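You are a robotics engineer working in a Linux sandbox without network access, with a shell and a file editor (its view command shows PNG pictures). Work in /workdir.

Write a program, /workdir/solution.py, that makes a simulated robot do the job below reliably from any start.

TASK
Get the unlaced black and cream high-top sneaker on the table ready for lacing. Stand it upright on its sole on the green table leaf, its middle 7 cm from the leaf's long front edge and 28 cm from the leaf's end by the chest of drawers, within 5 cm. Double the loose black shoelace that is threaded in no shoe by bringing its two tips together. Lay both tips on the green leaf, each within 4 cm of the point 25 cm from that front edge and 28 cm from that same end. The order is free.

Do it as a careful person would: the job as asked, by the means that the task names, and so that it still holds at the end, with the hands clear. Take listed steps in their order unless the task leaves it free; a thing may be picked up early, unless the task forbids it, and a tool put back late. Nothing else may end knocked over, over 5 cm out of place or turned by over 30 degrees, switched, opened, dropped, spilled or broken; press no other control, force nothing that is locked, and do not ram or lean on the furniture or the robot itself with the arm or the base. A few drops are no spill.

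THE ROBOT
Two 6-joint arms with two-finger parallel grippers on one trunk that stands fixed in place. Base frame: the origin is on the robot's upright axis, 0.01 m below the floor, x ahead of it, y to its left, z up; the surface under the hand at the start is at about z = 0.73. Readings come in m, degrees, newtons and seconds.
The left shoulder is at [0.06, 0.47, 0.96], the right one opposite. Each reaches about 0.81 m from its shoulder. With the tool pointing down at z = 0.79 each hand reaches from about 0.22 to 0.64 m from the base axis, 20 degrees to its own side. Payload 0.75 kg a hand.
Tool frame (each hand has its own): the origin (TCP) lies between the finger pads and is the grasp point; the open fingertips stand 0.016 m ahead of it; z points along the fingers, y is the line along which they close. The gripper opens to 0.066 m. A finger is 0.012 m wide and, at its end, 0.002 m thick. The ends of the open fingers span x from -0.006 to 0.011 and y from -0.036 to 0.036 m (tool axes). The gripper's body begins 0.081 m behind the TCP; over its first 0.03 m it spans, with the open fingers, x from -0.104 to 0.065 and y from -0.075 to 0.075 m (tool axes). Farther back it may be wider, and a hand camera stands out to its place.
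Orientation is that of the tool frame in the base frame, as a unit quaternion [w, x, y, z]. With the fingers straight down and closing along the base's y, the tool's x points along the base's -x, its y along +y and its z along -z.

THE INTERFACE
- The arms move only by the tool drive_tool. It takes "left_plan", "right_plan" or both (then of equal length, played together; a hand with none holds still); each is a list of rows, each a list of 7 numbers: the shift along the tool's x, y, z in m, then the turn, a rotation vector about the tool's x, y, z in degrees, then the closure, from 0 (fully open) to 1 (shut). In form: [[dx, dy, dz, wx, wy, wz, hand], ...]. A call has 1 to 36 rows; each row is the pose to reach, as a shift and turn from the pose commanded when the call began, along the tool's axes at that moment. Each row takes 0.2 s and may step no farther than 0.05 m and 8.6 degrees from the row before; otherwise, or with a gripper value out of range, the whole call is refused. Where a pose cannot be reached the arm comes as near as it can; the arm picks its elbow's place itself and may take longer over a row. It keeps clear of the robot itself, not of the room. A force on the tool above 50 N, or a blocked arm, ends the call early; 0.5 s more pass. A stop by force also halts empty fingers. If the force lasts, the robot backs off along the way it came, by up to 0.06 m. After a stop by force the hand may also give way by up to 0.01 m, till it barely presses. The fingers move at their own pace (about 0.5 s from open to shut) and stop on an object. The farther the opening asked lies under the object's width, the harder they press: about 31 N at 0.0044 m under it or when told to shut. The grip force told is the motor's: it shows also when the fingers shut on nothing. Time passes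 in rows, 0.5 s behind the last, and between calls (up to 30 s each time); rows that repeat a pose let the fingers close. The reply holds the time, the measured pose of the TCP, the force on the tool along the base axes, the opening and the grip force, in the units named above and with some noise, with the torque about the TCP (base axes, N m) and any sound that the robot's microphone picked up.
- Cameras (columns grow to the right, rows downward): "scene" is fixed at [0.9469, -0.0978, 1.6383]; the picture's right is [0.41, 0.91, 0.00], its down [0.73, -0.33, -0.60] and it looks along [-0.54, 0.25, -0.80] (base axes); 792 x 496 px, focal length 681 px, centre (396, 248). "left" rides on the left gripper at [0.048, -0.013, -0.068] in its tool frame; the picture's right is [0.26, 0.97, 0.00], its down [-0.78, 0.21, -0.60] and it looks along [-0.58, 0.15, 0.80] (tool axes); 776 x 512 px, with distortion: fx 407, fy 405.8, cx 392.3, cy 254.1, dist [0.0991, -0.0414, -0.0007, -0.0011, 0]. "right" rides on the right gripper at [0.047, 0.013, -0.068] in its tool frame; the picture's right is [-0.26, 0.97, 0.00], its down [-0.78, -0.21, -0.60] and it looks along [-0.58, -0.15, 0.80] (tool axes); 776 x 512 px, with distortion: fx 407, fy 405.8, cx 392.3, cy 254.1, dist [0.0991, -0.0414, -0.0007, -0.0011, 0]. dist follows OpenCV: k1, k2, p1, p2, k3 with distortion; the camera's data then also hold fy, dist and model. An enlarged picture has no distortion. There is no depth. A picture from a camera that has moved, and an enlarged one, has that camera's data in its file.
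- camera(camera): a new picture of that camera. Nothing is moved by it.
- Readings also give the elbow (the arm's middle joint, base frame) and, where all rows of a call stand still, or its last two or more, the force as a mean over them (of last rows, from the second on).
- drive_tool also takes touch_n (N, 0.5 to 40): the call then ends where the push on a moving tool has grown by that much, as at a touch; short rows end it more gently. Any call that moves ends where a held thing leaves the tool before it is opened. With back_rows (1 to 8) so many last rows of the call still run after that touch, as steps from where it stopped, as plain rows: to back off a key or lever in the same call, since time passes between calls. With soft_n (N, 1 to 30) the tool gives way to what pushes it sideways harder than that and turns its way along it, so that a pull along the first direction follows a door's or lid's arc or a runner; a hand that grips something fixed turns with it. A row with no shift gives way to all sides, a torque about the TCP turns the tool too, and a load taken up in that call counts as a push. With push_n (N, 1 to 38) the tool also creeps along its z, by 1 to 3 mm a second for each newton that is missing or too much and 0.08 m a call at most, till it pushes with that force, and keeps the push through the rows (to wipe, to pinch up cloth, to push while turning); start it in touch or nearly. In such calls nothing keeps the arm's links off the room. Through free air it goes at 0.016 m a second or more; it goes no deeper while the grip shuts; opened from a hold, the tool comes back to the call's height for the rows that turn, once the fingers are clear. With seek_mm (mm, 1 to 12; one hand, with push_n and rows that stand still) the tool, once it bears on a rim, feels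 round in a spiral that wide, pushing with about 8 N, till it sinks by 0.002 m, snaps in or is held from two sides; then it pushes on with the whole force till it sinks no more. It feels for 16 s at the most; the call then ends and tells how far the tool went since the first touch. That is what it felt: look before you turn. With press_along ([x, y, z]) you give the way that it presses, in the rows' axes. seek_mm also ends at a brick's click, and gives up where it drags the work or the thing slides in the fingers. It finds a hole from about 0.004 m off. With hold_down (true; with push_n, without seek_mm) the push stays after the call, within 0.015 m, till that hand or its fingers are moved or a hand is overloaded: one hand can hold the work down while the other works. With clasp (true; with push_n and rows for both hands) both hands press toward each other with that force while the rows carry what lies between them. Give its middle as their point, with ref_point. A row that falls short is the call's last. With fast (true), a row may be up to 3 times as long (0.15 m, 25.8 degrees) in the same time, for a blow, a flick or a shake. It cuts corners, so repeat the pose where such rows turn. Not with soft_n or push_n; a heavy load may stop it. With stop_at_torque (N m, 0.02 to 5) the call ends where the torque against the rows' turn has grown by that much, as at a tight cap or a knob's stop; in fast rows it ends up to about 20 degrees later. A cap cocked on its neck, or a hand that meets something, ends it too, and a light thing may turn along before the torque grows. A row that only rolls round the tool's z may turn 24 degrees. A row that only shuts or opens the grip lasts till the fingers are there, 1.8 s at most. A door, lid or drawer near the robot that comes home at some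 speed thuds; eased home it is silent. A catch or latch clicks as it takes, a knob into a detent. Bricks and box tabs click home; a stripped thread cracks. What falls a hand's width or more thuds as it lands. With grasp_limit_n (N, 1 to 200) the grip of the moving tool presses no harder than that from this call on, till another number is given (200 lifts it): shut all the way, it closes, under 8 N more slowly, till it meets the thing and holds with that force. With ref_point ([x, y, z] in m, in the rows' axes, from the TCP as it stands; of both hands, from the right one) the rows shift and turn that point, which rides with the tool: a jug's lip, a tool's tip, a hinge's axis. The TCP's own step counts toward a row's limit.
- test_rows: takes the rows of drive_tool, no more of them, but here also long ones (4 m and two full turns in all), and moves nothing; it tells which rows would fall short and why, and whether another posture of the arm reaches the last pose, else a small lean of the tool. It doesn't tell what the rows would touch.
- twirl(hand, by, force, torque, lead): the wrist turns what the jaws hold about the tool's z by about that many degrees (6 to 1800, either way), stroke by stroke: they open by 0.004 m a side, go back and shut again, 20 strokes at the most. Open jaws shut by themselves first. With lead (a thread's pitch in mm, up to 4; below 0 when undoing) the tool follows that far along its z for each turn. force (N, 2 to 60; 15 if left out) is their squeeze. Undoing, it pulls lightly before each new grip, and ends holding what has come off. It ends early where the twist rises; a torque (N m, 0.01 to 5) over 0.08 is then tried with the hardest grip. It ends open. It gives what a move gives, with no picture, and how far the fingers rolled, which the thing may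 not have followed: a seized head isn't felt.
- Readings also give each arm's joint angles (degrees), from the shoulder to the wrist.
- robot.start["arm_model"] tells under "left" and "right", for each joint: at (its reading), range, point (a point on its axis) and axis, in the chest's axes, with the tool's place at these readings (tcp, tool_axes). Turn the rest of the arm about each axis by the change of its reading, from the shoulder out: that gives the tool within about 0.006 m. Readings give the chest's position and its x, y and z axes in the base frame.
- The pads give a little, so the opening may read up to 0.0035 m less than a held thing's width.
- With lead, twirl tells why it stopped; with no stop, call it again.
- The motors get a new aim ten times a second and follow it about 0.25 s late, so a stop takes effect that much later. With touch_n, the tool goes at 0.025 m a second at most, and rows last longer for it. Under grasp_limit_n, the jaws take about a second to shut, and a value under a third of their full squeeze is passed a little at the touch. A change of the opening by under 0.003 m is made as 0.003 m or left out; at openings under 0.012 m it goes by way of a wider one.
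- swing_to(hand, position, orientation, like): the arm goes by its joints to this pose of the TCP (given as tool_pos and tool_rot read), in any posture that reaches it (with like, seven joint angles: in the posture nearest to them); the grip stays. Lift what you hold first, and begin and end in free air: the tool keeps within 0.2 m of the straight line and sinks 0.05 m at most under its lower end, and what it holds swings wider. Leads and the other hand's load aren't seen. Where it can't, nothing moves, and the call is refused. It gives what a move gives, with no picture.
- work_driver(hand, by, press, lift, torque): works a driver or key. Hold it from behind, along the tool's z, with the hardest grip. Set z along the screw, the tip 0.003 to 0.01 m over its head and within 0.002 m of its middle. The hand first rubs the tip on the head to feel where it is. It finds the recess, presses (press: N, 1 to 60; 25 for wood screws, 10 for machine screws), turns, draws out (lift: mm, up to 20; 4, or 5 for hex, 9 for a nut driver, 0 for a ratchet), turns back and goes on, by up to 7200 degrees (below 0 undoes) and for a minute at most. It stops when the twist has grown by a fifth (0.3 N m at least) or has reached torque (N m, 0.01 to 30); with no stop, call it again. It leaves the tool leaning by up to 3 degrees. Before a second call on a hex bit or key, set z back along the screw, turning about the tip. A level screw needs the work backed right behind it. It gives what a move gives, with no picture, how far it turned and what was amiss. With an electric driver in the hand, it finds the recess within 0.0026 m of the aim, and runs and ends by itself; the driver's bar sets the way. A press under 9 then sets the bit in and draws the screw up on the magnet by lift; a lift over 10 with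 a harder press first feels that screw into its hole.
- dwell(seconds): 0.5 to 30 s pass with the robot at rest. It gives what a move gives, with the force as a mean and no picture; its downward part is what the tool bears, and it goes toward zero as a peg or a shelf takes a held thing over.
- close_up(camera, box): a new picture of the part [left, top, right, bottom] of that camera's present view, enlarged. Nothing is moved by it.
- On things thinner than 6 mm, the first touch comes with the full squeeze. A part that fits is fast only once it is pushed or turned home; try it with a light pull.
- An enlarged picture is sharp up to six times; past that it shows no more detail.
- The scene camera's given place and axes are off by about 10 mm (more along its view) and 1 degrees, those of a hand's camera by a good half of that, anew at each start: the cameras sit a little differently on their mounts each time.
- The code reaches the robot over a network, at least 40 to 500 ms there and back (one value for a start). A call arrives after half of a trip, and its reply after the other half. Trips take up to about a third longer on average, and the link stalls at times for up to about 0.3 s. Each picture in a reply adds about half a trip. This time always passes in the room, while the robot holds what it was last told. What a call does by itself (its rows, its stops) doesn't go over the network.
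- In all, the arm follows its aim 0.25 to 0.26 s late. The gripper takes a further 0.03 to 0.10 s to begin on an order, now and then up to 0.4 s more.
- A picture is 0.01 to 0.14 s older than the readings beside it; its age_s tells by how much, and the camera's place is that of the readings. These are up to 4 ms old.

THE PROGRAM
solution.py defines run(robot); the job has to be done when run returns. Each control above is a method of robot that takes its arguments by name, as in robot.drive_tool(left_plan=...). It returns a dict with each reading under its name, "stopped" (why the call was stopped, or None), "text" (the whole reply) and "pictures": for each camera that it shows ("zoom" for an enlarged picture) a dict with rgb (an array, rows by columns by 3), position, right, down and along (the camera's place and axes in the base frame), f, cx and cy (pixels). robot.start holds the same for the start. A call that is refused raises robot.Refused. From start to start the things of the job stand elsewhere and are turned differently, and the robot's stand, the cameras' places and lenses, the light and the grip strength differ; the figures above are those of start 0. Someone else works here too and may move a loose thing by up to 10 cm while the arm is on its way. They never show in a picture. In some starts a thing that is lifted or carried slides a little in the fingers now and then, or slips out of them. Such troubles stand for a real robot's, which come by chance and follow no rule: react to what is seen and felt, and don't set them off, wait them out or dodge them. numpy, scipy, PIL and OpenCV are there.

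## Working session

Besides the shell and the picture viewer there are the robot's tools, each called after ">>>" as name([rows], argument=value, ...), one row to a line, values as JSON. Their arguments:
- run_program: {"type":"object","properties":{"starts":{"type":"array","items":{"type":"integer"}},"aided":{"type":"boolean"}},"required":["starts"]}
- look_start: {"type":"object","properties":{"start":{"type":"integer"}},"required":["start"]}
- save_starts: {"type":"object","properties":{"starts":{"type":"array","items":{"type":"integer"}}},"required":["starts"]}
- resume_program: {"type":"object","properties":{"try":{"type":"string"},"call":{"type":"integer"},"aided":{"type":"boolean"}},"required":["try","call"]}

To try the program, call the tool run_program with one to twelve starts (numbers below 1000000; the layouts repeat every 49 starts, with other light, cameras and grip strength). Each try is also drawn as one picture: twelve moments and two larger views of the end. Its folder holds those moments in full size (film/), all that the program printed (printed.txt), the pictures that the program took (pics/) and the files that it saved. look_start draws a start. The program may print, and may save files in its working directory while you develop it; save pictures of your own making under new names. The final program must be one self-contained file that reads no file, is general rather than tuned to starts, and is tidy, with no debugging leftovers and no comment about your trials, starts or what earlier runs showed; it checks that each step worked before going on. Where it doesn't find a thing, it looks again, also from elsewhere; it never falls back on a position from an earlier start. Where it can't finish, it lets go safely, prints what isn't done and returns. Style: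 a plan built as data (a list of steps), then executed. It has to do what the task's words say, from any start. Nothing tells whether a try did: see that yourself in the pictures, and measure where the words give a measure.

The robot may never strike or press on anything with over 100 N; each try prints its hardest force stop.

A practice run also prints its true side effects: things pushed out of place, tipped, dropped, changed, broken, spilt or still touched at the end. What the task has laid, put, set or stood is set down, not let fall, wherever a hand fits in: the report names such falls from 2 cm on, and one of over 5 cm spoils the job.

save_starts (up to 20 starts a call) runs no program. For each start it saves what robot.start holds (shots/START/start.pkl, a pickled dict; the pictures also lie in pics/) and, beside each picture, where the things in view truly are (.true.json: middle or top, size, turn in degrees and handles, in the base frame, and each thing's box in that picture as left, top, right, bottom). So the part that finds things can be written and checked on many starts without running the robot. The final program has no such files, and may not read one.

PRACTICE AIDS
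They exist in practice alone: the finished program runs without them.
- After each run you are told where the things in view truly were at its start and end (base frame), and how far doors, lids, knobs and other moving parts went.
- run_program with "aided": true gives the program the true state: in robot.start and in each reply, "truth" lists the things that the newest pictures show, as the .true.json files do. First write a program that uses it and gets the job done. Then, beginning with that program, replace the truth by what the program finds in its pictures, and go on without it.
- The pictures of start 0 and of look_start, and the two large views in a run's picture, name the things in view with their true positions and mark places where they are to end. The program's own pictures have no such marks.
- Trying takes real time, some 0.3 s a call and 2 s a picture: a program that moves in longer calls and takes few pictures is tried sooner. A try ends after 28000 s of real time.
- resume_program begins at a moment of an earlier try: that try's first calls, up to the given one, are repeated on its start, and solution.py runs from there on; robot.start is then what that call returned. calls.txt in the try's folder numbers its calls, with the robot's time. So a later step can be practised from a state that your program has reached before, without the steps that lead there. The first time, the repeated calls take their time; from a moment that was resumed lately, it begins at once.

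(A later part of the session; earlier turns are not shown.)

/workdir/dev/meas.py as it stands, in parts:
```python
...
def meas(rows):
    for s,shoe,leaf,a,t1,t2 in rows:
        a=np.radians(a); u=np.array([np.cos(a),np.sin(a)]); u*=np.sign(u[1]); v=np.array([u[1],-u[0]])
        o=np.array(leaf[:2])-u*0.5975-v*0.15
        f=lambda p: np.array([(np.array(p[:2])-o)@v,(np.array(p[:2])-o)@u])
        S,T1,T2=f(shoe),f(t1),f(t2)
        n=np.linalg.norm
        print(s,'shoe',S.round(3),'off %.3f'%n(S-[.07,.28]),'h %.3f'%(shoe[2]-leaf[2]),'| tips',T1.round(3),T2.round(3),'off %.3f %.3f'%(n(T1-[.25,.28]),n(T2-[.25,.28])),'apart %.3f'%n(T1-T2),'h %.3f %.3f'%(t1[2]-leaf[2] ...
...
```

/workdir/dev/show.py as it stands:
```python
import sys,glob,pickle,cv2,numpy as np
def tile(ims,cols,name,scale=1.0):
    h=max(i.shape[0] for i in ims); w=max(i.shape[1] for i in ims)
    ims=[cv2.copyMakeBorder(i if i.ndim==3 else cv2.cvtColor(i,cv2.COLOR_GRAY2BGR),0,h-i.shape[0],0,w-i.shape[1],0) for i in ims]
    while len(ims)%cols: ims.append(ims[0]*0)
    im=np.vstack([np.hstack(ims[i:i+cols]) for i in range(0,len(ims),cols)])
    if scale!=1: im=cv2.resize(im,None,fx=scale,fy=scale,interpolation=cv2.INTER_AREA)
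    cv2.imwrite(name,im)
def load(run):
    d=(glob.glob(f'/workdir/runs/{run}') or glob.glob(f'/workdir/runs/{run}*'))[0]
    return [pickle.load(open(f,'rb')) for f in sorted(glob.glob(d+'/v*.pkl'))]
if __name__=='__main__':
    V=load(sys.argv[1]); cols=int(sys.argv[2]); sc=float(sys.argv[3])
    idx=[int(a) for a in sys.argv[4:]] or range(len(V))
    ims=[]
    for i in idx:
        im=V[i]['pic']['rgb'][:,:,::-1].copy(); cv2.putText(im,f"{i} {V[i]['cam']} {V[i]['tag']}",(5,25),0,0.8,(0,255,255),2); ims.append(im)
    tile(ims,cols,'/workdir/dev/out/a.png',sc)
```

View /workdir/dev/out/a.png

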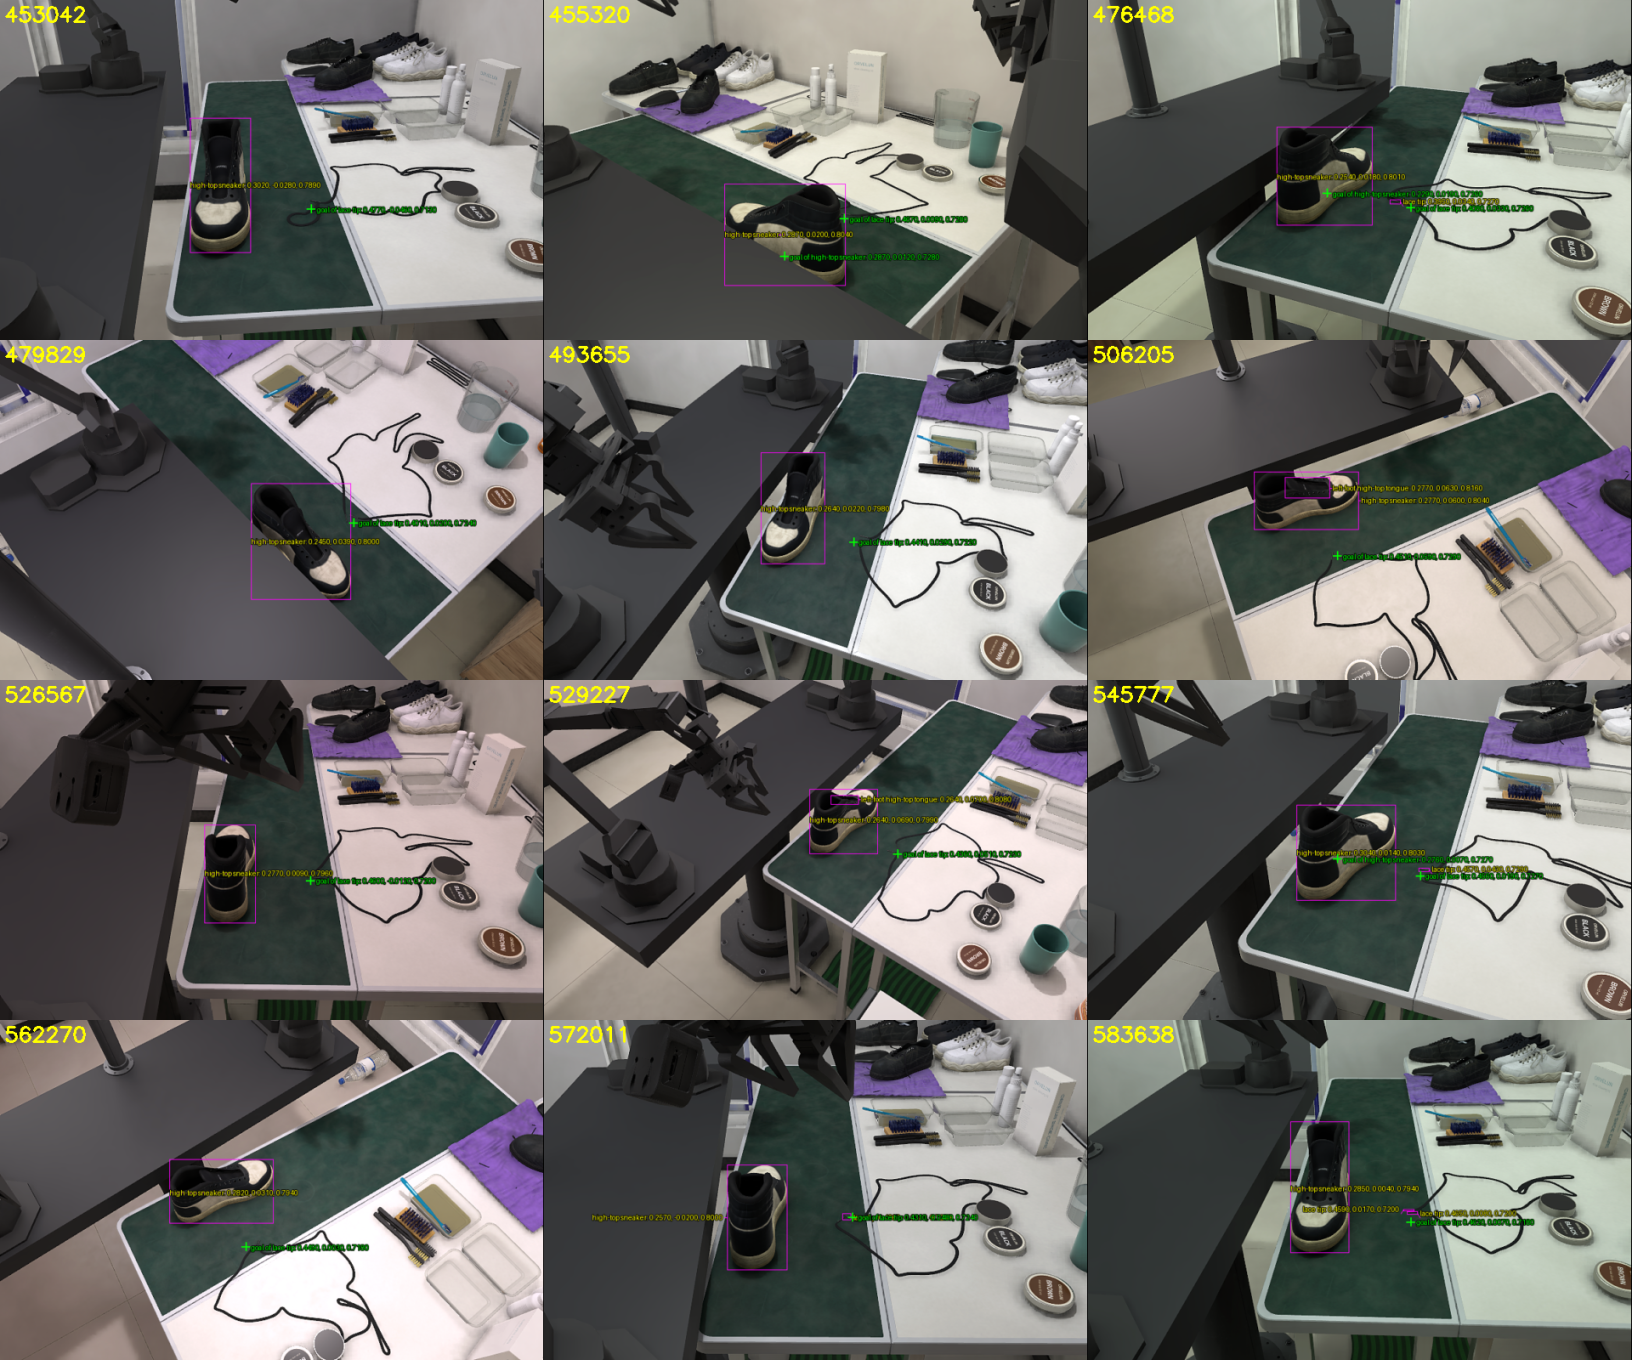

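>>> run_program(starts=[590595,602507,624265,636873,645632,651701,673634,685879,697208,703077,714241,723006])

```text
start 590595: the program ran to its end; ended at 342 s after 189 calls; force stops 1, the hardest at 50 N; side effects: none; picture: runs/053_start590595/film.png
truly, at the start (base frame, m): high-top sneaker middle [0.564, -0.079, 0.791], turned 92.0 degrees; table front leaf top [0.343, 0.248, 0.716], turned -97.0 degrees; lace tip middle [0.433, 0.116, 0.717], turned 6.0 degrees; lace tip middle [0.36, -0.253, 0.717], turned 34.0 degrees; left-foot high-top tongue middle [0.564, -0.075, 0.804], turned to -0.6 degrees (shut -14.0, open 5.0); shoelace middle [0.613, -0.036, 0.717]; tin lid middle [0.705, -0.315, 0.73], turned -117.0 degrees; shoe wax tin middle [0.705, -0.315, 0.724], turned -117.0 degrees; tin lid middle [0.697, -0.177, 0.721], turned -97.0 degrees; brass wire brush middle [0.625, 0.216, 0.72], turned 1.0 degrees; brass wire brush middle [0.624, 0.235, 0.729], turned 4.0 degrees; steel wire brush middle [0.628, 0.251, 0.72], turned 3.0 degrees; scrubbing brush middle [0.628, 0.277, 0.733], turned 2.0 degrees; shoe wax tin middle [0.711, -0.095, 0.724], turned -87.0 degrees; toothbrush middle [0.611, 0.326, 0.754], turned 3.0 degrees
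truly, at the end (base frame, m): high-top sneaker middle [0.253, -0.058, 0.791], turned 76.0 degrees; table front leaf top [0.343, 0.248, 0.716], turned -97.0 degrees; lace tip middle [0.415, -0.069, 0.717], turned -10.0 degrees; lace tip middle [0.399, -0.073, 0.721], turned -74.0 degrees
truly, parts that move: left-foot high-top tongue turns from -14 (shut) to 5 (open) degrees: -0.6 at the start, -1.3 to -0.6 on the way, -1.3 at the end
lay one lace tip at its place: the left hand was stopped: stopped in row 1 (left hand): the force on the tool passed its limit at 50 N (the readings are from after the stop); the commanded pose is now the measured one
Done.

start 602507: the program ran to its end; ended at 265 s after 158 calls; force stops 0; side effects: none; picture: runs/053_start602507/film.png
truly, at the start (base frame, m): high-top sneaker middle [0.477, -0.152, 0.797], turned 86.0 degrees; table front leaf top [0.315, 0.334, 0.722], turned -92.0 degrees; lace tip middle [0.373, 0.271, 0.723], turned 142.0 degrees; lace tip middle [0.326, -0.242, 0.723], turned 145.0 degrees; left-foot high-top tongue middle [0.477, -0.149, 0.81], turned to -0.6 degrees (shut -14.0, open 5.0); shoelace middle [0.392, -0.002, 0.715]; tin lid middle [0.725, -0.195, 0.736], turned -112.0 degrees; shoe wax tin middle [0.725, -0.195, 0.73], turned -112.0 degrees; tin lid middle [0.705, -0.058, 0.727], turned -92.0 degrees; brass wire brush middle [0.599, 0.327, 0.726], turned 6.0 degrees
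truly, at the end (base frame, m): high-top sneaker middle [0.242, 0.02, 0.797], turned 87.0 degrees; table front leaf top [0.315, 0.334, 0.722], turned -92.0 degrees; lace tip middle [0.409, 0.008, 0.724], turned -104.0 degrees; lace tip middle [0.397, 0.003, 0.725], turned 91.0 degrees
truly, parts that move: left-foot high-top tongue turns from -14 (shut) to 5 (open) degrees: -0.6 at the start, -1.6 to -0.6 on the way, -1.6 at the end; shoe dryer door turns from 0 (shut) to 110 (open) degrees: 0 at the start, 0 to 0 on the way, 0 at the end
Done.

start 624265: the program ran to its end; ended at 411 s after 208 calls; force stops 0; side effects: none; picture: runs/053_start624265/film.png
truly, at the start (base frame, m): high-top sneaker middle [0.459, 0.001, 0.787], turned -176.0 degrees; table front leaf top [0.33, 0.351, 0.711], turned -93.0 degrees; lace tip middle [0.383, 0.214, 0.713], turned 97.0 degrees; lace tip middle [0.382, -0.184, 0.713], turned 105.0 degrees; left-foot high-top tongue middle [0.455, 0.001, 0.8], turned to -0.6 degrees (shut -14.0, open 5.0); shoelace middle [0.623, 0.076, 0.713]
truly, at the end (base frame, m): high-top sneaker middle [0.249, 0.042, 0.787], turned 84.0 degrees; table front leaf top [0.33, 0.351, 0.711], turned -93.0 degrees; lace tip middle [0.415, 0.035, 0.713], turned -162.0 degrees; lace tip middle [0.425, 0.019, 0.713], turned 60.0 degrees
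truly, parts that move: left-foot high-top tongue turns from -14 (shut) to 5 (open) degrees: -0.6 at the start, -1.6 to -0.6 on the way, -1.6 at the end
Done.

start 636873: the program ran to its end; ended at 353 s after 205 calls; force stops 0; side effects: none; picture: runs/053_start636873/film.png
truly, at the start (base frame, m): high-top sneaker middle [0.542, 0.073, 0.794], turned 145.0 degrees; table front leaf top [0.34, 0.346, 0.718], turned -87.0 degrees; lace tip middle [0.399, 0.195, 0.72], turned 106.0 degrees; lace tip middle [0.394, -0.202, 0.72], turned 78.0 degrees; left-foot high-top tongue middle [0.539, 0.075, 0.807], turned to -0.6 degrees (shut -14.0, open 5.0); shoelace middle [0.621, 0.079, 0.72]; tin lid middle [0.758, -0.016, 0.724], turned -87.0 degrees; tin lid middle [0.788, -0.152, 0.733], turned -107.0 degrees; shoe wax tin middle [0.788, -0.152, 0.727], turned -107.0 degrees
truly, at the end (base frame, m): high-top sneaker middle [0.282, 0.032, 0.794], turned 93.0 degrees; table front leaf top [0.34, 0.346, 0.718], turned -87.0 degrees; lace tip middle [0.454, 0.045, 0.72], turned -150.0 degrees; lace tip middle [0.452, 0.021, 0.72], turned 27.0 degrees
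truly, parts that move: left-foot high-top tongue turns from -14 (shut) to 5 (open) degrees: -0.6 at the start, -2.2 to 4.7 on the way, -1.3 at the end
Done.

start 645632: the program ran to its end; ended at 505 s after 238 calls; force stops 0; side effects: none; picture: runs/053_start645632/film.png
truly, at the start (base frame, m): high-top sneaker middle [0.507, -0.004, 0.796], turned 87.0 degrees; table front leaf top [0.314, 0.338, 0.721], turned -88.0 degrees; lace tip middle [0.361, 0.312, 0.722], turned -179.0 degrees; lace tip middle [0.392, -0.139, 0.722], turned 91.0 degrees; left-foot high-top tongue middle [0.507, 0.0, 0.809], turned to -0.6 degrees (shut -14.0, open 5.0); shoelace middle [0.631, 0.101, 0.722]; brass wire brush middle [0.594, 0.368, 0.734], turned 13.0 degrees; brass wire brush middle [0.598, 0.35, 0.725], turned 10.0 degrees; steel wire brush middle [0.595, 0.384, 0.725], turned 12.0 degrees; scrubbing brush middle [0.591, 0.41, 0.738], turned 11.0 degrees; toothbrush middle [0.567, 0.456, 0.759], turned 12.0 degrees; tin lid middle [0.758, -0.163, 0.735], turned -108.0 degrees; tin lid middle [0.729, -0.027, 0.726], turned -88.0 degrees; shoe wax tin middle [0.758, -0.163, 0.729], turned -108.0 degrees
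truly, at the end (base frame, m): high-top sneaker middle [0.243, 0.014, 0.796], turned 94.0 degrees; table front leaf top [0.314, 0.338, 0.721], turned -88.0 degrees; lace tip middle [0.416, 0.018, 0.722], turned -127.0 degrees; lace tip middle [0.429, 0.016, 0.722], turned 62.0 degrees
truly, parts that move: left-foot high-top tongue turns from -14 (shut) to 5 (open) degrees: -0.6 at the start, -2 to -0.6 on the way, -2 at the end
stand the sneaker at its place: a finger landed on the sneaker
stand the sneaker at its place: it slid in the fingers
Done.

start 651701: the program ran to its end; ended at 331 s after 203 calls; force stops 0; side effects: none; picture: runs/053_start651701/film.png
truly, at the start (base frame, m): high-top sneaker middle [0.56, -0.091, 0.792], turned 172.0 degrees; table front leaf top [0.407, 0.32, 0.717], turned -93.0 degrees; lace tip middle [0.468, 0.153, 0.718], turned -178.0 degrees; lace tip middle [0.43, -0.234, 0.718], turned 158.0 degrees; left-foot high-top tongue middle [0.556, -0.091, 0.805], turned to -0.6 degrees (shut -14.0, open 5.0)
truly, at the end (base frame, m): high-top sneaker middle [0.327, 0.003, 0.792], turned -87.0 degrees; table front leaf top [0.407, 0.32, 0.717], turned -93.0 degrees; lace tip middle [0.493, 0.008, 0.718], turned -125.0 degrees; lace tip middle [0.502, -0.011, 0.718], turned 67.0 degrees
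truly, parts that move: left-foot high-top tongue turns from -14 (shut) to 5 (open) degrees: -0.6 at the start, -1.9 to -0.6 on the way, -1.9 at the end
Done.

start 673634: the program ran to its end; ended at 330 s after 198 calls; force stops 0; side effects: none; picture: runs/053_start673634/film.png
truly, at the start (base frame, m): high-top sneaker middle [0.577, -0.118, 0.8], turned -4.0 degrees; table front leaf top [0.386, 0.275, 0.724], turned -94.0 degrees; lace tip middle [0.47, 0.07, 0.726], turned -130.0 degrees; lace tip middle [0.389, -0.155, 0.726], turned -17.0 degrees; left-foot high-top tongue middle [0.581, -0.118, 0.813], turned to -0.6 degrees (shut -14.0, open 5.0); shoelace middle [0.646, 0.041, 0.726]; brass wire brush middle [0.669, 0.255, 0.729], turned 4.0 degrees; brass wire brush middle [0.667, 0.273, 0.738], turned 6.0 degrees
truly, at the end (base frame, m): high-top sneaker middle [0.275, -0.035, 0.8], turned 96.0 degrees; table front leaf top [0.386, 0.275, 0.724], turned -94.0 degrees; lace tip middle [0.456, -0.034, 0.727], turned -134.0 degrees; lace tip middle [0.474, -0.046, 0.726], turned 128.0 degrees
truly, parts that move: left-foot high-top tongue turns from -14 (shut) to 5 (open) degrees: -0.6 at the start, -1.4 to -0.6 on the way, -1.4 at the end
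Done.

start 685879: the program ran to its end; ended at 605 s after 349 calls; force stops 0; side effects: none; picture: runs/053_start685879/film.png
truly, at the start (base frame, m): high-top sneaker middle [0.527, -0.1, 0.797], turned -86.0 degrees; table front leaf top [0.301, 0.321, 0.721], turned -89.0 degrees; lace tip middle [0.453, 0.303, 0.723], turned 138.0 degrees; shoe dryer door middle [0.649, -0.67, 0.889], turned to 0.0 degrees (shut 0.0, open 110.0); shoelace middle [0.596, 0.116, 0.723]; brass wire brush middle [0.581, 0.346, 0.735], turned 12.0 degrees; brass wire brush middle [0.585, 0.328, 0.726], turned 9.0 degrees; scrubbing brush middle [0.58, 0.389, 0.739], turned 10.0 degrees; steel wire brush middle [0.583, 0.363, 0.726], turned 11.0 degrees; toothbrush middle [0.557, 0.435, 0.76], turned 11.0 degrees; left-foot high-top tongue middle [0.528, -0.103, 0.81], turned to -0.6 degrees (shut -14.0, open 5.0); plastic tub middle [0.581, 0.473, 0.744], turned -85.0 degrees
truly, at the end (base frame, m): high-top sneaker middle [0.239, 0.008, 0.797], turned -90.0 degrees; table front leaf top [0.301, 0.321, 0.721], turned -89.0 degrees; lace tip middle [0.411, 0.012, 0.723], turned -137.0 degrees; lace tip middle [0.405, -0.001, 0.723], turned 146.0 degrees
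truly, parts that move: shoe dryer door turns from 0 (shut) to 110 (open) degrees: 0 at the start, 0 to 0 on the way, 0 at the end; left-foot high-top tongue turns from -14 (shut) to 5 (open) degrees: -0.6 at the start, -2.7 to -0.6 on the way, -2.7 at the end; carton lid turns from 0 (shut) to 150 (open) degrees: -0 at the start, -0 to -0 on the way, -0 at the end; spray button slides from 0 (shut) to 6 (open) mm: -0 at the start, -0 to -0 on the way, -0 at the end
Done.

start 697208: the program ran to its end; ended at 392 s after 208 calls; force stops 0; side effects: none; picture: runs/053_start697208/film.png
truly, at the start (base frame, m): high-top sneaker middle [0.539, -0.033, 0.791], turned -152.0 degrees; table front leaf top [0.381, 0.331, 0.715], turned -93.0 degrees; lace tip middle [0.452, 0.218, 0.716], turned -50.0 degrees; lace tip middle [0.383, -0.261, 0.716], turned -122.0 degrees; left-foot high-top tongue middle [0.535, -0.035, 0.804], turned to -0.6 degrees (shut -14.0, open 5.0); shoelace middle [0.663, 0.047, 0.716]; brass wire brush middle [0.663, 0.336, 0.728], turned 8.0 degrees; brass wire brush middle [0.665, 0.317, 0.719], turned 5.0 degrees; steel wire brush middle [0.666, 0.352, 0.719], turned 7.0 degrees; scrubbing brush middle [0.664, 0.378, 0.732], turned 6.0 degrees; toothbrush middle [0.644, 0.426, 0.754], turned 7.0 degrees
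truly, at the end (base frame, m): high-top sneaker middle [0.294, 0.021, 0.791], turned -92.0 degrees; table front leaf top [0.381, 0.331, 0.715], turned -93.0 degrees; lace tip middle [0.464, 0.019, 0.716], turned -46.0 degrees; lace tip middle [0.46, 0.004, 0.716], turned 167.0 degrees
truly, parts that move: left-foot high-top tongue turns from -14 (shut) to 5 (open) degrees: -0.6 at the start, -9.7 to 0.3 on the way, -0.7 at the end
Done.

start 703077: the program ran to its end; ended at 365 s after 208 calls; force stops 0; side effects: none; picture: runs/053_start703077/film.png
truly, at the start (base frame, m): high-top sneaker middle [0.498, 0.001, 0.79], turned 101.0 degrees; table front leaf top [0.348, 0.32, 0.715], turned -94.0 degrees; lace tip middle [0.421, 0.292, 0.716], turned -49.0 degrees; lace tip middle [0.468, -0.146, 0.716], turned -69.0 degrees; left-foot high-top tongue middle [0.498, 0.005, 0.803], turned to -0.6 degrees (shut -14.0, open 5.0); shoelace middle [0.653, 0.079, 0.716]; brass wire brush middle [0.631, 0.301, 0.719], turned 4.0 degrees; brass wire brush middle [0.629, 0.319, 0.728], turned 6.0 degrees; steel wire brush middle [0.633, 0.335, 0.719], turned 5.0 degrees; scrubbing brush middle [0.632, 0.362, 0.732], turned 5.0 degrees; toothbrush middle [0.613, 0.41, 0.753], turned 5.0 degrees; shoe wax tin middle [0.73, -0.006, 0.723], turned -84.0 degrees; plastic tub middle [0.641, 0.446, 0.737], turned -91.0 degrees; tin lid middle [0.734, -0.227, 0.729], turned -114.0 degrees
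truly, at the end (base frame, m): high-top sneaker middle [0.251, 0.013, 0.79], turned -93.0 degrees; table front leaf top [0.348, 0.32, 0.715], turned -94.0 degrees; lace tip middle [0.412, 0.002, 0.716], turned -38.0 degrees; lace tip middle [0.431, -0.01, 0.716], turned -132.0 degrees
truly, parts that move: left-foot high-top tongue turns from -14 (shut) to 5 (open) degrees: -0.6 at the start, -2.1 to -0.6 on the way, -2.1 at the end
Done.

start 714241: the program ran to its end; ended at 426 s after 204 calls; force stops 0; side effects: none; picture: runs/053_start714241/film.png
truly, at the start (base frame, m): high-top sneaker middle [0.603, 0.145, 0.8], turned 128.0 degrees; table front leaf top [0.192, 0.198, 0.725], turned -48.0 degrees; lace tip middle [0.54, -0.076, 0.726], turned -52.0 degrees; left-foot high-top tongue middle [0.6, 0.148, 0.813], turned to -0.6 degrees (shut -14.0, open 5.0); brass wire brush middle [0.403, 0.389, 0.729], turned 50.0 degrees; brass wire brush middle [0.388, 0.4, 0.738], turned 52.0 degrees; shoelace middle [0.586, 0.226, 0.726]; steel wire brush middle [0.379, 0.414, 0.729], turned 51.0 degrees; scrubbing brush middle [0.359, 0.431, 0.742], turned 51.0 degrees; toothbrush middle [0.311, 0.451, 0.763], turned 52.0 degrees; plastic tub middle [0.305, 0.496, 0.747], turned -45.0 degrees; shoe wax tin middle [0.692, 0.247, 0.733], turned -38.0 degrees; plastic tub middle [0.511, 0.54, 0.747], turned -43.0 degrees; tin lid middle [0.745, 0.183, 0.73], turned -48.0 degrees; carton lid middle [0.64, 0.596, 0.936], turned to -0.0 degrees (shut 0.0, open 150.0); plastic tub middle [0.426, 0.626, 0.747], turned -46.0 degrees
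truly, at the end (base frame, m): high-top sneaker middle [0.353, -0.086, 0.8], turned 130.0 degrees; table front leaf top [0.192, 0.198, 0.725], turned -48.0 degrees; lace tip middle [0.479, 0.04, 0.728], turned 64.0 degrees; lace tip middle [0.489, 0.022, 0.726], turned -130.0 degrees; toothbrush middle [0.311, 0.451, 0.763], turned 52.0 degrees; scrubbing brush middle [0.359, 0.431, 0.742], turned 51.0 degrees; brass wire brush middle [0.388, 0.4, 0.738], turned 52.0 degrees; steel wire brush middle [0.379, 0.414, 0.729], turned 51.0 degrees; brass wire brush middle [0.403, 0.389, 0.729], turned 50.0 degrees; plastic tub middle [0.305, 0.496, 0.747], turned -45.0 degrees; left-foot high-top tongue middle [0.351, -0.083, 0.814], turned to -0.4 degrees (shut -14.0, open 5.0); carton lid middle [0.64, 0.596, 0.936], turned to -0.0 degrees (shut 0.0, open 150.0)
truly, parts that move: left-foot high-top tongue turns from -14 (shut) to 5 (open) degrees: -0.6 at the start, -1.6 to 4.7 on the way, -0.4 at the end; carton lid turns from 0 (shut) to 150 (open) degrees: -0 at the start, -0 to -0 on the way, -0 at the end; small spray bottle trigger turns from 0 (shut) to 20 (open) degrees: -0 at the start, -0 to -0 on the way, -0 at the end
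Done.

start 723006: the program ran to its end; ended at 355 s after 203 calls; force stops 0; side effects: none; picture: runs/053_start723006/film.png
truly, at the start (base frame, m): high-top sneaker middle [0.555, -0.014, 0.797], turned -172.0 degrees; table front leaf top [0.349, 0.353, 0.722], turned -86.0 degrees; lace tip middle [0.488, 0.231, 0.723], turned 120.0 degrees; lace tip middle [0.521, -0.118, 0.723], turned 172.0 degrees; left-foot high-top tongue middle [0.552, -0.014, 0.81], turned to -0.6 degrees (shut -14.0, open 5.0); brass wire brush middle [0.627, 0.391, 0.735], turned 14.0 degrees; brass wire brush middle [0.632, 0.373, 0.726], turned 12.0 degrees; scrubbing brush middle [0.624, 0.434, 0.739], turned 13.0 degrees; steel wire brush middle [0.629, 0.408, 0.726], turned 13.0 degrees; toothbrush middle [0.598, 0.479, 0.76], turned 14.0 degrees; shoelace middle [0.705, 0.134, 0.723]
truly, at the end (base frame, m): high-top sneaker middle [0.294, 0.034, 0.797], turned 95.0 degrees; table front leaf top [0.349, 0.353, 0.722], turned -86.0 degrees; lace tip middle [0.471, 0.061, 0.723], turned 167.0 degrees; lace tip middle [0.471, 0.039, 0.723], turned 135.0 degrees
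truly, parts that move: left-foot high-top tongue turns from -14 (shut) to 5 (open) degrees: -0.6 at the start, -13.3 to -0.6 on the way, -4.4 at the end
Done.
```

```bash
cd /workdir/dev; python3 - <<'E'
from meas import meas
meas([
(590595,[0.253,-0.058,0.791],[0.343,0.248,0.716],-97,[0.415,-0.069,0.717],[0.399,-0.073,0.721]),
(602507,[0.242,0.02,0.797],[0.315,0.334,0.722],-92,[0.409,0.008,0.724],[0.397,0.003,0.725]),
(624265,[0.249,0.042,0.787],[0.33,0.351,0.711],-93,[0.415,0.035,0.713],[0.425,0.019,0.713]),
(636873,[0.282,0.032,0.794],[0.34,0.346,0.718],-87,[0.454,0.045,0.72],[0.452,0.021,0.72]),
(645632,[0.243,0.014,0.796],[0.314,0.338,0.721],-88,[0.416,0.018,0.722],[0.429,0.016,0.722]),
(651701,[0.327,0.003,0.792],[0.407,0.32,0.717],-93,[0.493,0.008,0.718],[0.502,-0.011,0.718]),
(673634,[0.275,-0.035,0.8],[0.386,0.275,0.724],-94,[0.456,-0.034,0.727],[0.474,-0.046,0.726]),
(685879,[0.239,0.008,0.797],[0.301,0.321,0.721],-89,[0.411,0.012,0.723],[0.405,-0.001,0.723]),
(697208,[0.294,0.021,0.791],[0.381,0.331,0.715],-93,[0.464,0.019,0.716],[0.46,0.004,0.716]),
(703077,[0.251,0.013,0.79],[0.348,0.32,0.715],-94,[0.412,0.002,0.716],[0.431,-0.01,0.716]),
(714241,[0.353,-0.086,0.8],[0.192,0.198,0.725],-48,[0.479,0.04,0.728],[0.489,0.022,0.726]),
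(723006,[0.294,0.034,0.797],[0.349,0.353,0.722],-86,[0.471,0.061,0.723],[0.471,0.039,0.723]),
])
import glob,cv2
from show import tile
ims=[]
for d in sorted(glob.glob('/workdir/runs/053_*')):
    im=cv2.imread(d+'/film.png')[600:1000,0:640].copy(); cv2.putText(im,d[-6:],(5,25),0,0.8,(0,255,255),2); ims.append(im)
tile(ims,3,'out/a.png',0.75)
E
cd /workdir; cmp solution.py dev/sol.py && cmp solution.py runs/053_start723006/solution.py && cmp solution.py runs/052_start453042/solution.py && echo identical; grep -n -i -E "truth|open\(|pickle|np\.load|np\.save|imwrite|sys\.|print\(" solution.py
```

```text
590595 shoe [0.098 0.283] off 0.028 h 0.075 | tips [0.26  0.292] [0.245 0.286] off 0.015 0.008 apart 0.016 h 0.001 0.005
602507 shoe [0.088 0.281] off 0.018 h 0.075 | tips [0.255 0.275] [0.244 0.27 ] off 0.007 0.012 apart 0.013 h 0.002 0.003
624265 shoe [0.085 0.285] off 0.016 h 0.076 | tips [0.251 0.286] [0.262 0.271] off 0.007 0.015 apart 0.019 h 0.002 0.002
636873 shoe [0.076 0.287] off 0.009 h 0.076 | tips [0.248 0.291] [0.245 0.267] off 0.011 0.014 apart 0.024 h 0.002 0.002
645632 shoe [0.068 0.276] off 0.004 h 0.075 | tips [0.241 0.274] [0.254 0.272] off 0.011 0.009 apart 0.013 h 0.001 0.001
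651701 shoe [0.087 0.277] off 0.017 h 0.075 | tips [0.252 0.29 ] [0.262 0.272] off 0.011 0.015 apart 0.021 h 0.001 0.001
673634 shoe [0.061 0.281] off 0.009 h 0.076 | tips [0.241 0.294] [0.26  0.283] off 0.017 0.011 apart 0.022 h 0.003 0.002
685879 shoe [0.083 0.286] off 0.014 h 0.076 | tips [0.255 0.287] [0.248 0.274] off 0.008 0.006 apart 0.014 h 0.002 0.002
697208 shoe [0.079 0.283] off 0.010 h 0.076 | tips [0.249 0.29 ] [0.246 0.275] off 0.010 0.006 apart 0.016 h 0.001 0.001
703077 shoe [0.075 0.284] off 0.006 h 0.075 | tips [0.236 0.285] [0.256 0.274] off 0.015 0.008 apart 0.022 h 0.001 0.001
714241 shoe [0.08  0.279] off 0.010 h 0.075 | tips [0.258 0.288] [0.253 0.268] off 0.011 0.012 apart 0.021 h 0.003 0.001
723006 shoe [0.073 0.283] off 0.004 h 0.075 | tips [0.251 0.298] [0.25  0.276] off 0.018 0.004 apart 0.022 h 0.001 0.001
identical
1632:            print(f"{step.name}: {setback}")
1637:    print("Not done: " + "; ".join(undone) if undone else "Done.")
```

View /workdir/dev/out/a.png

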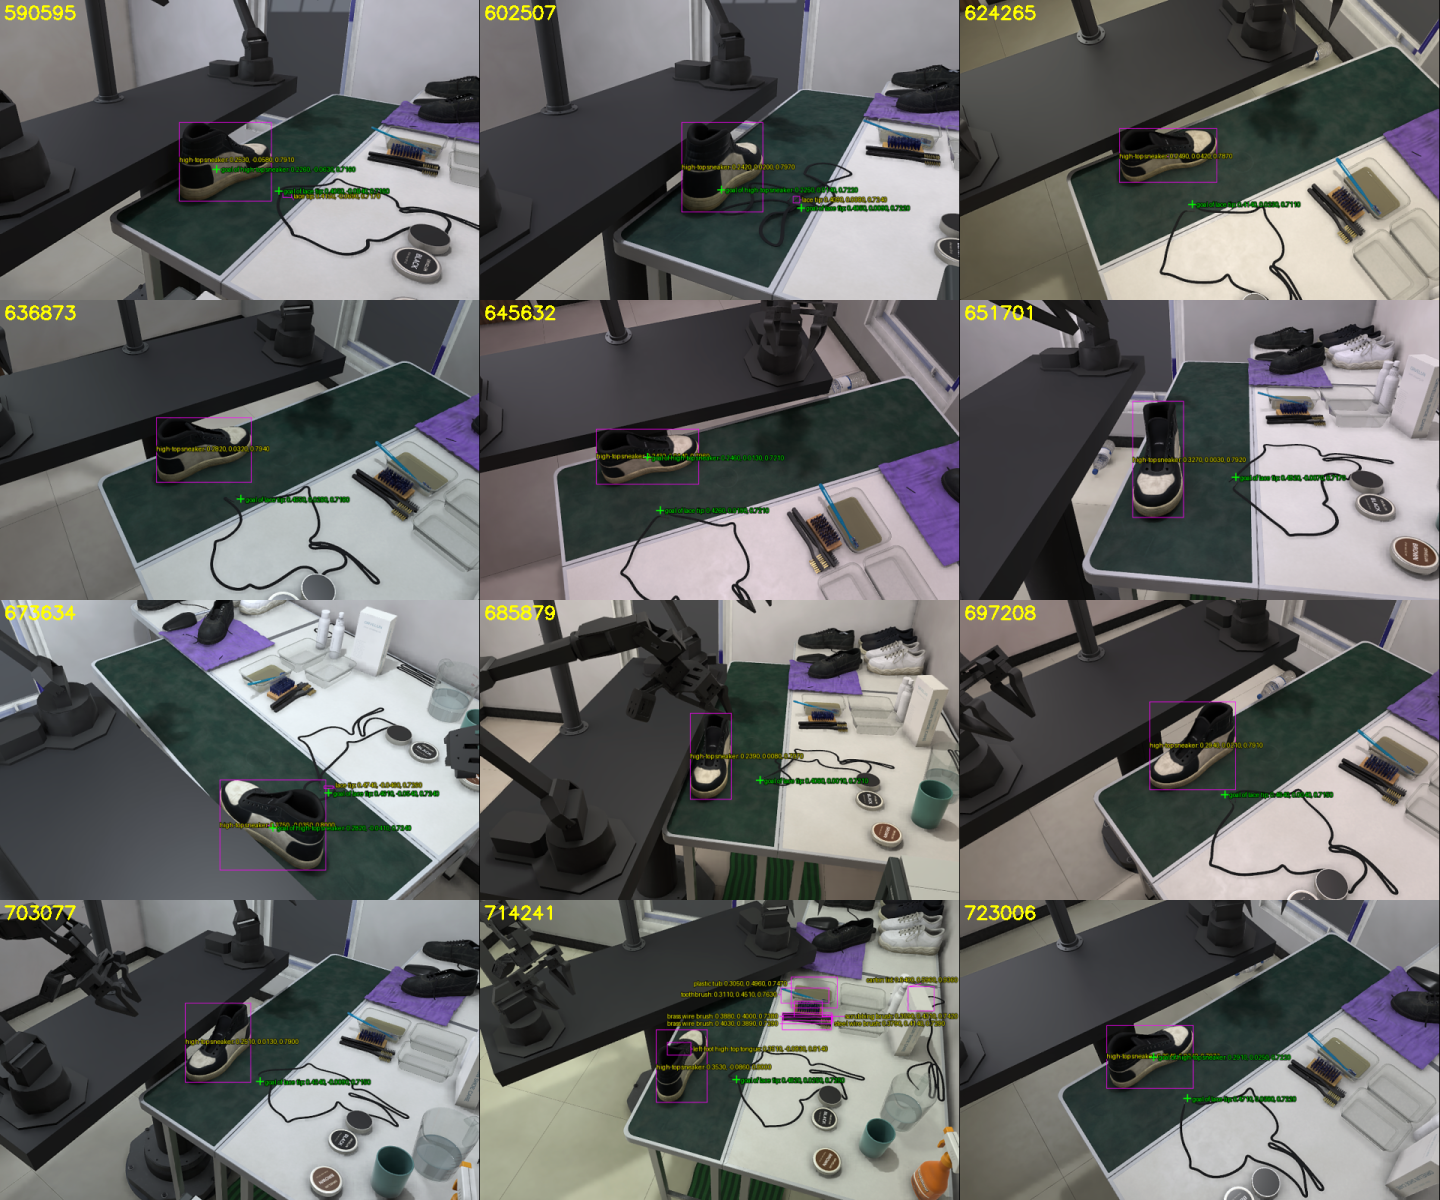

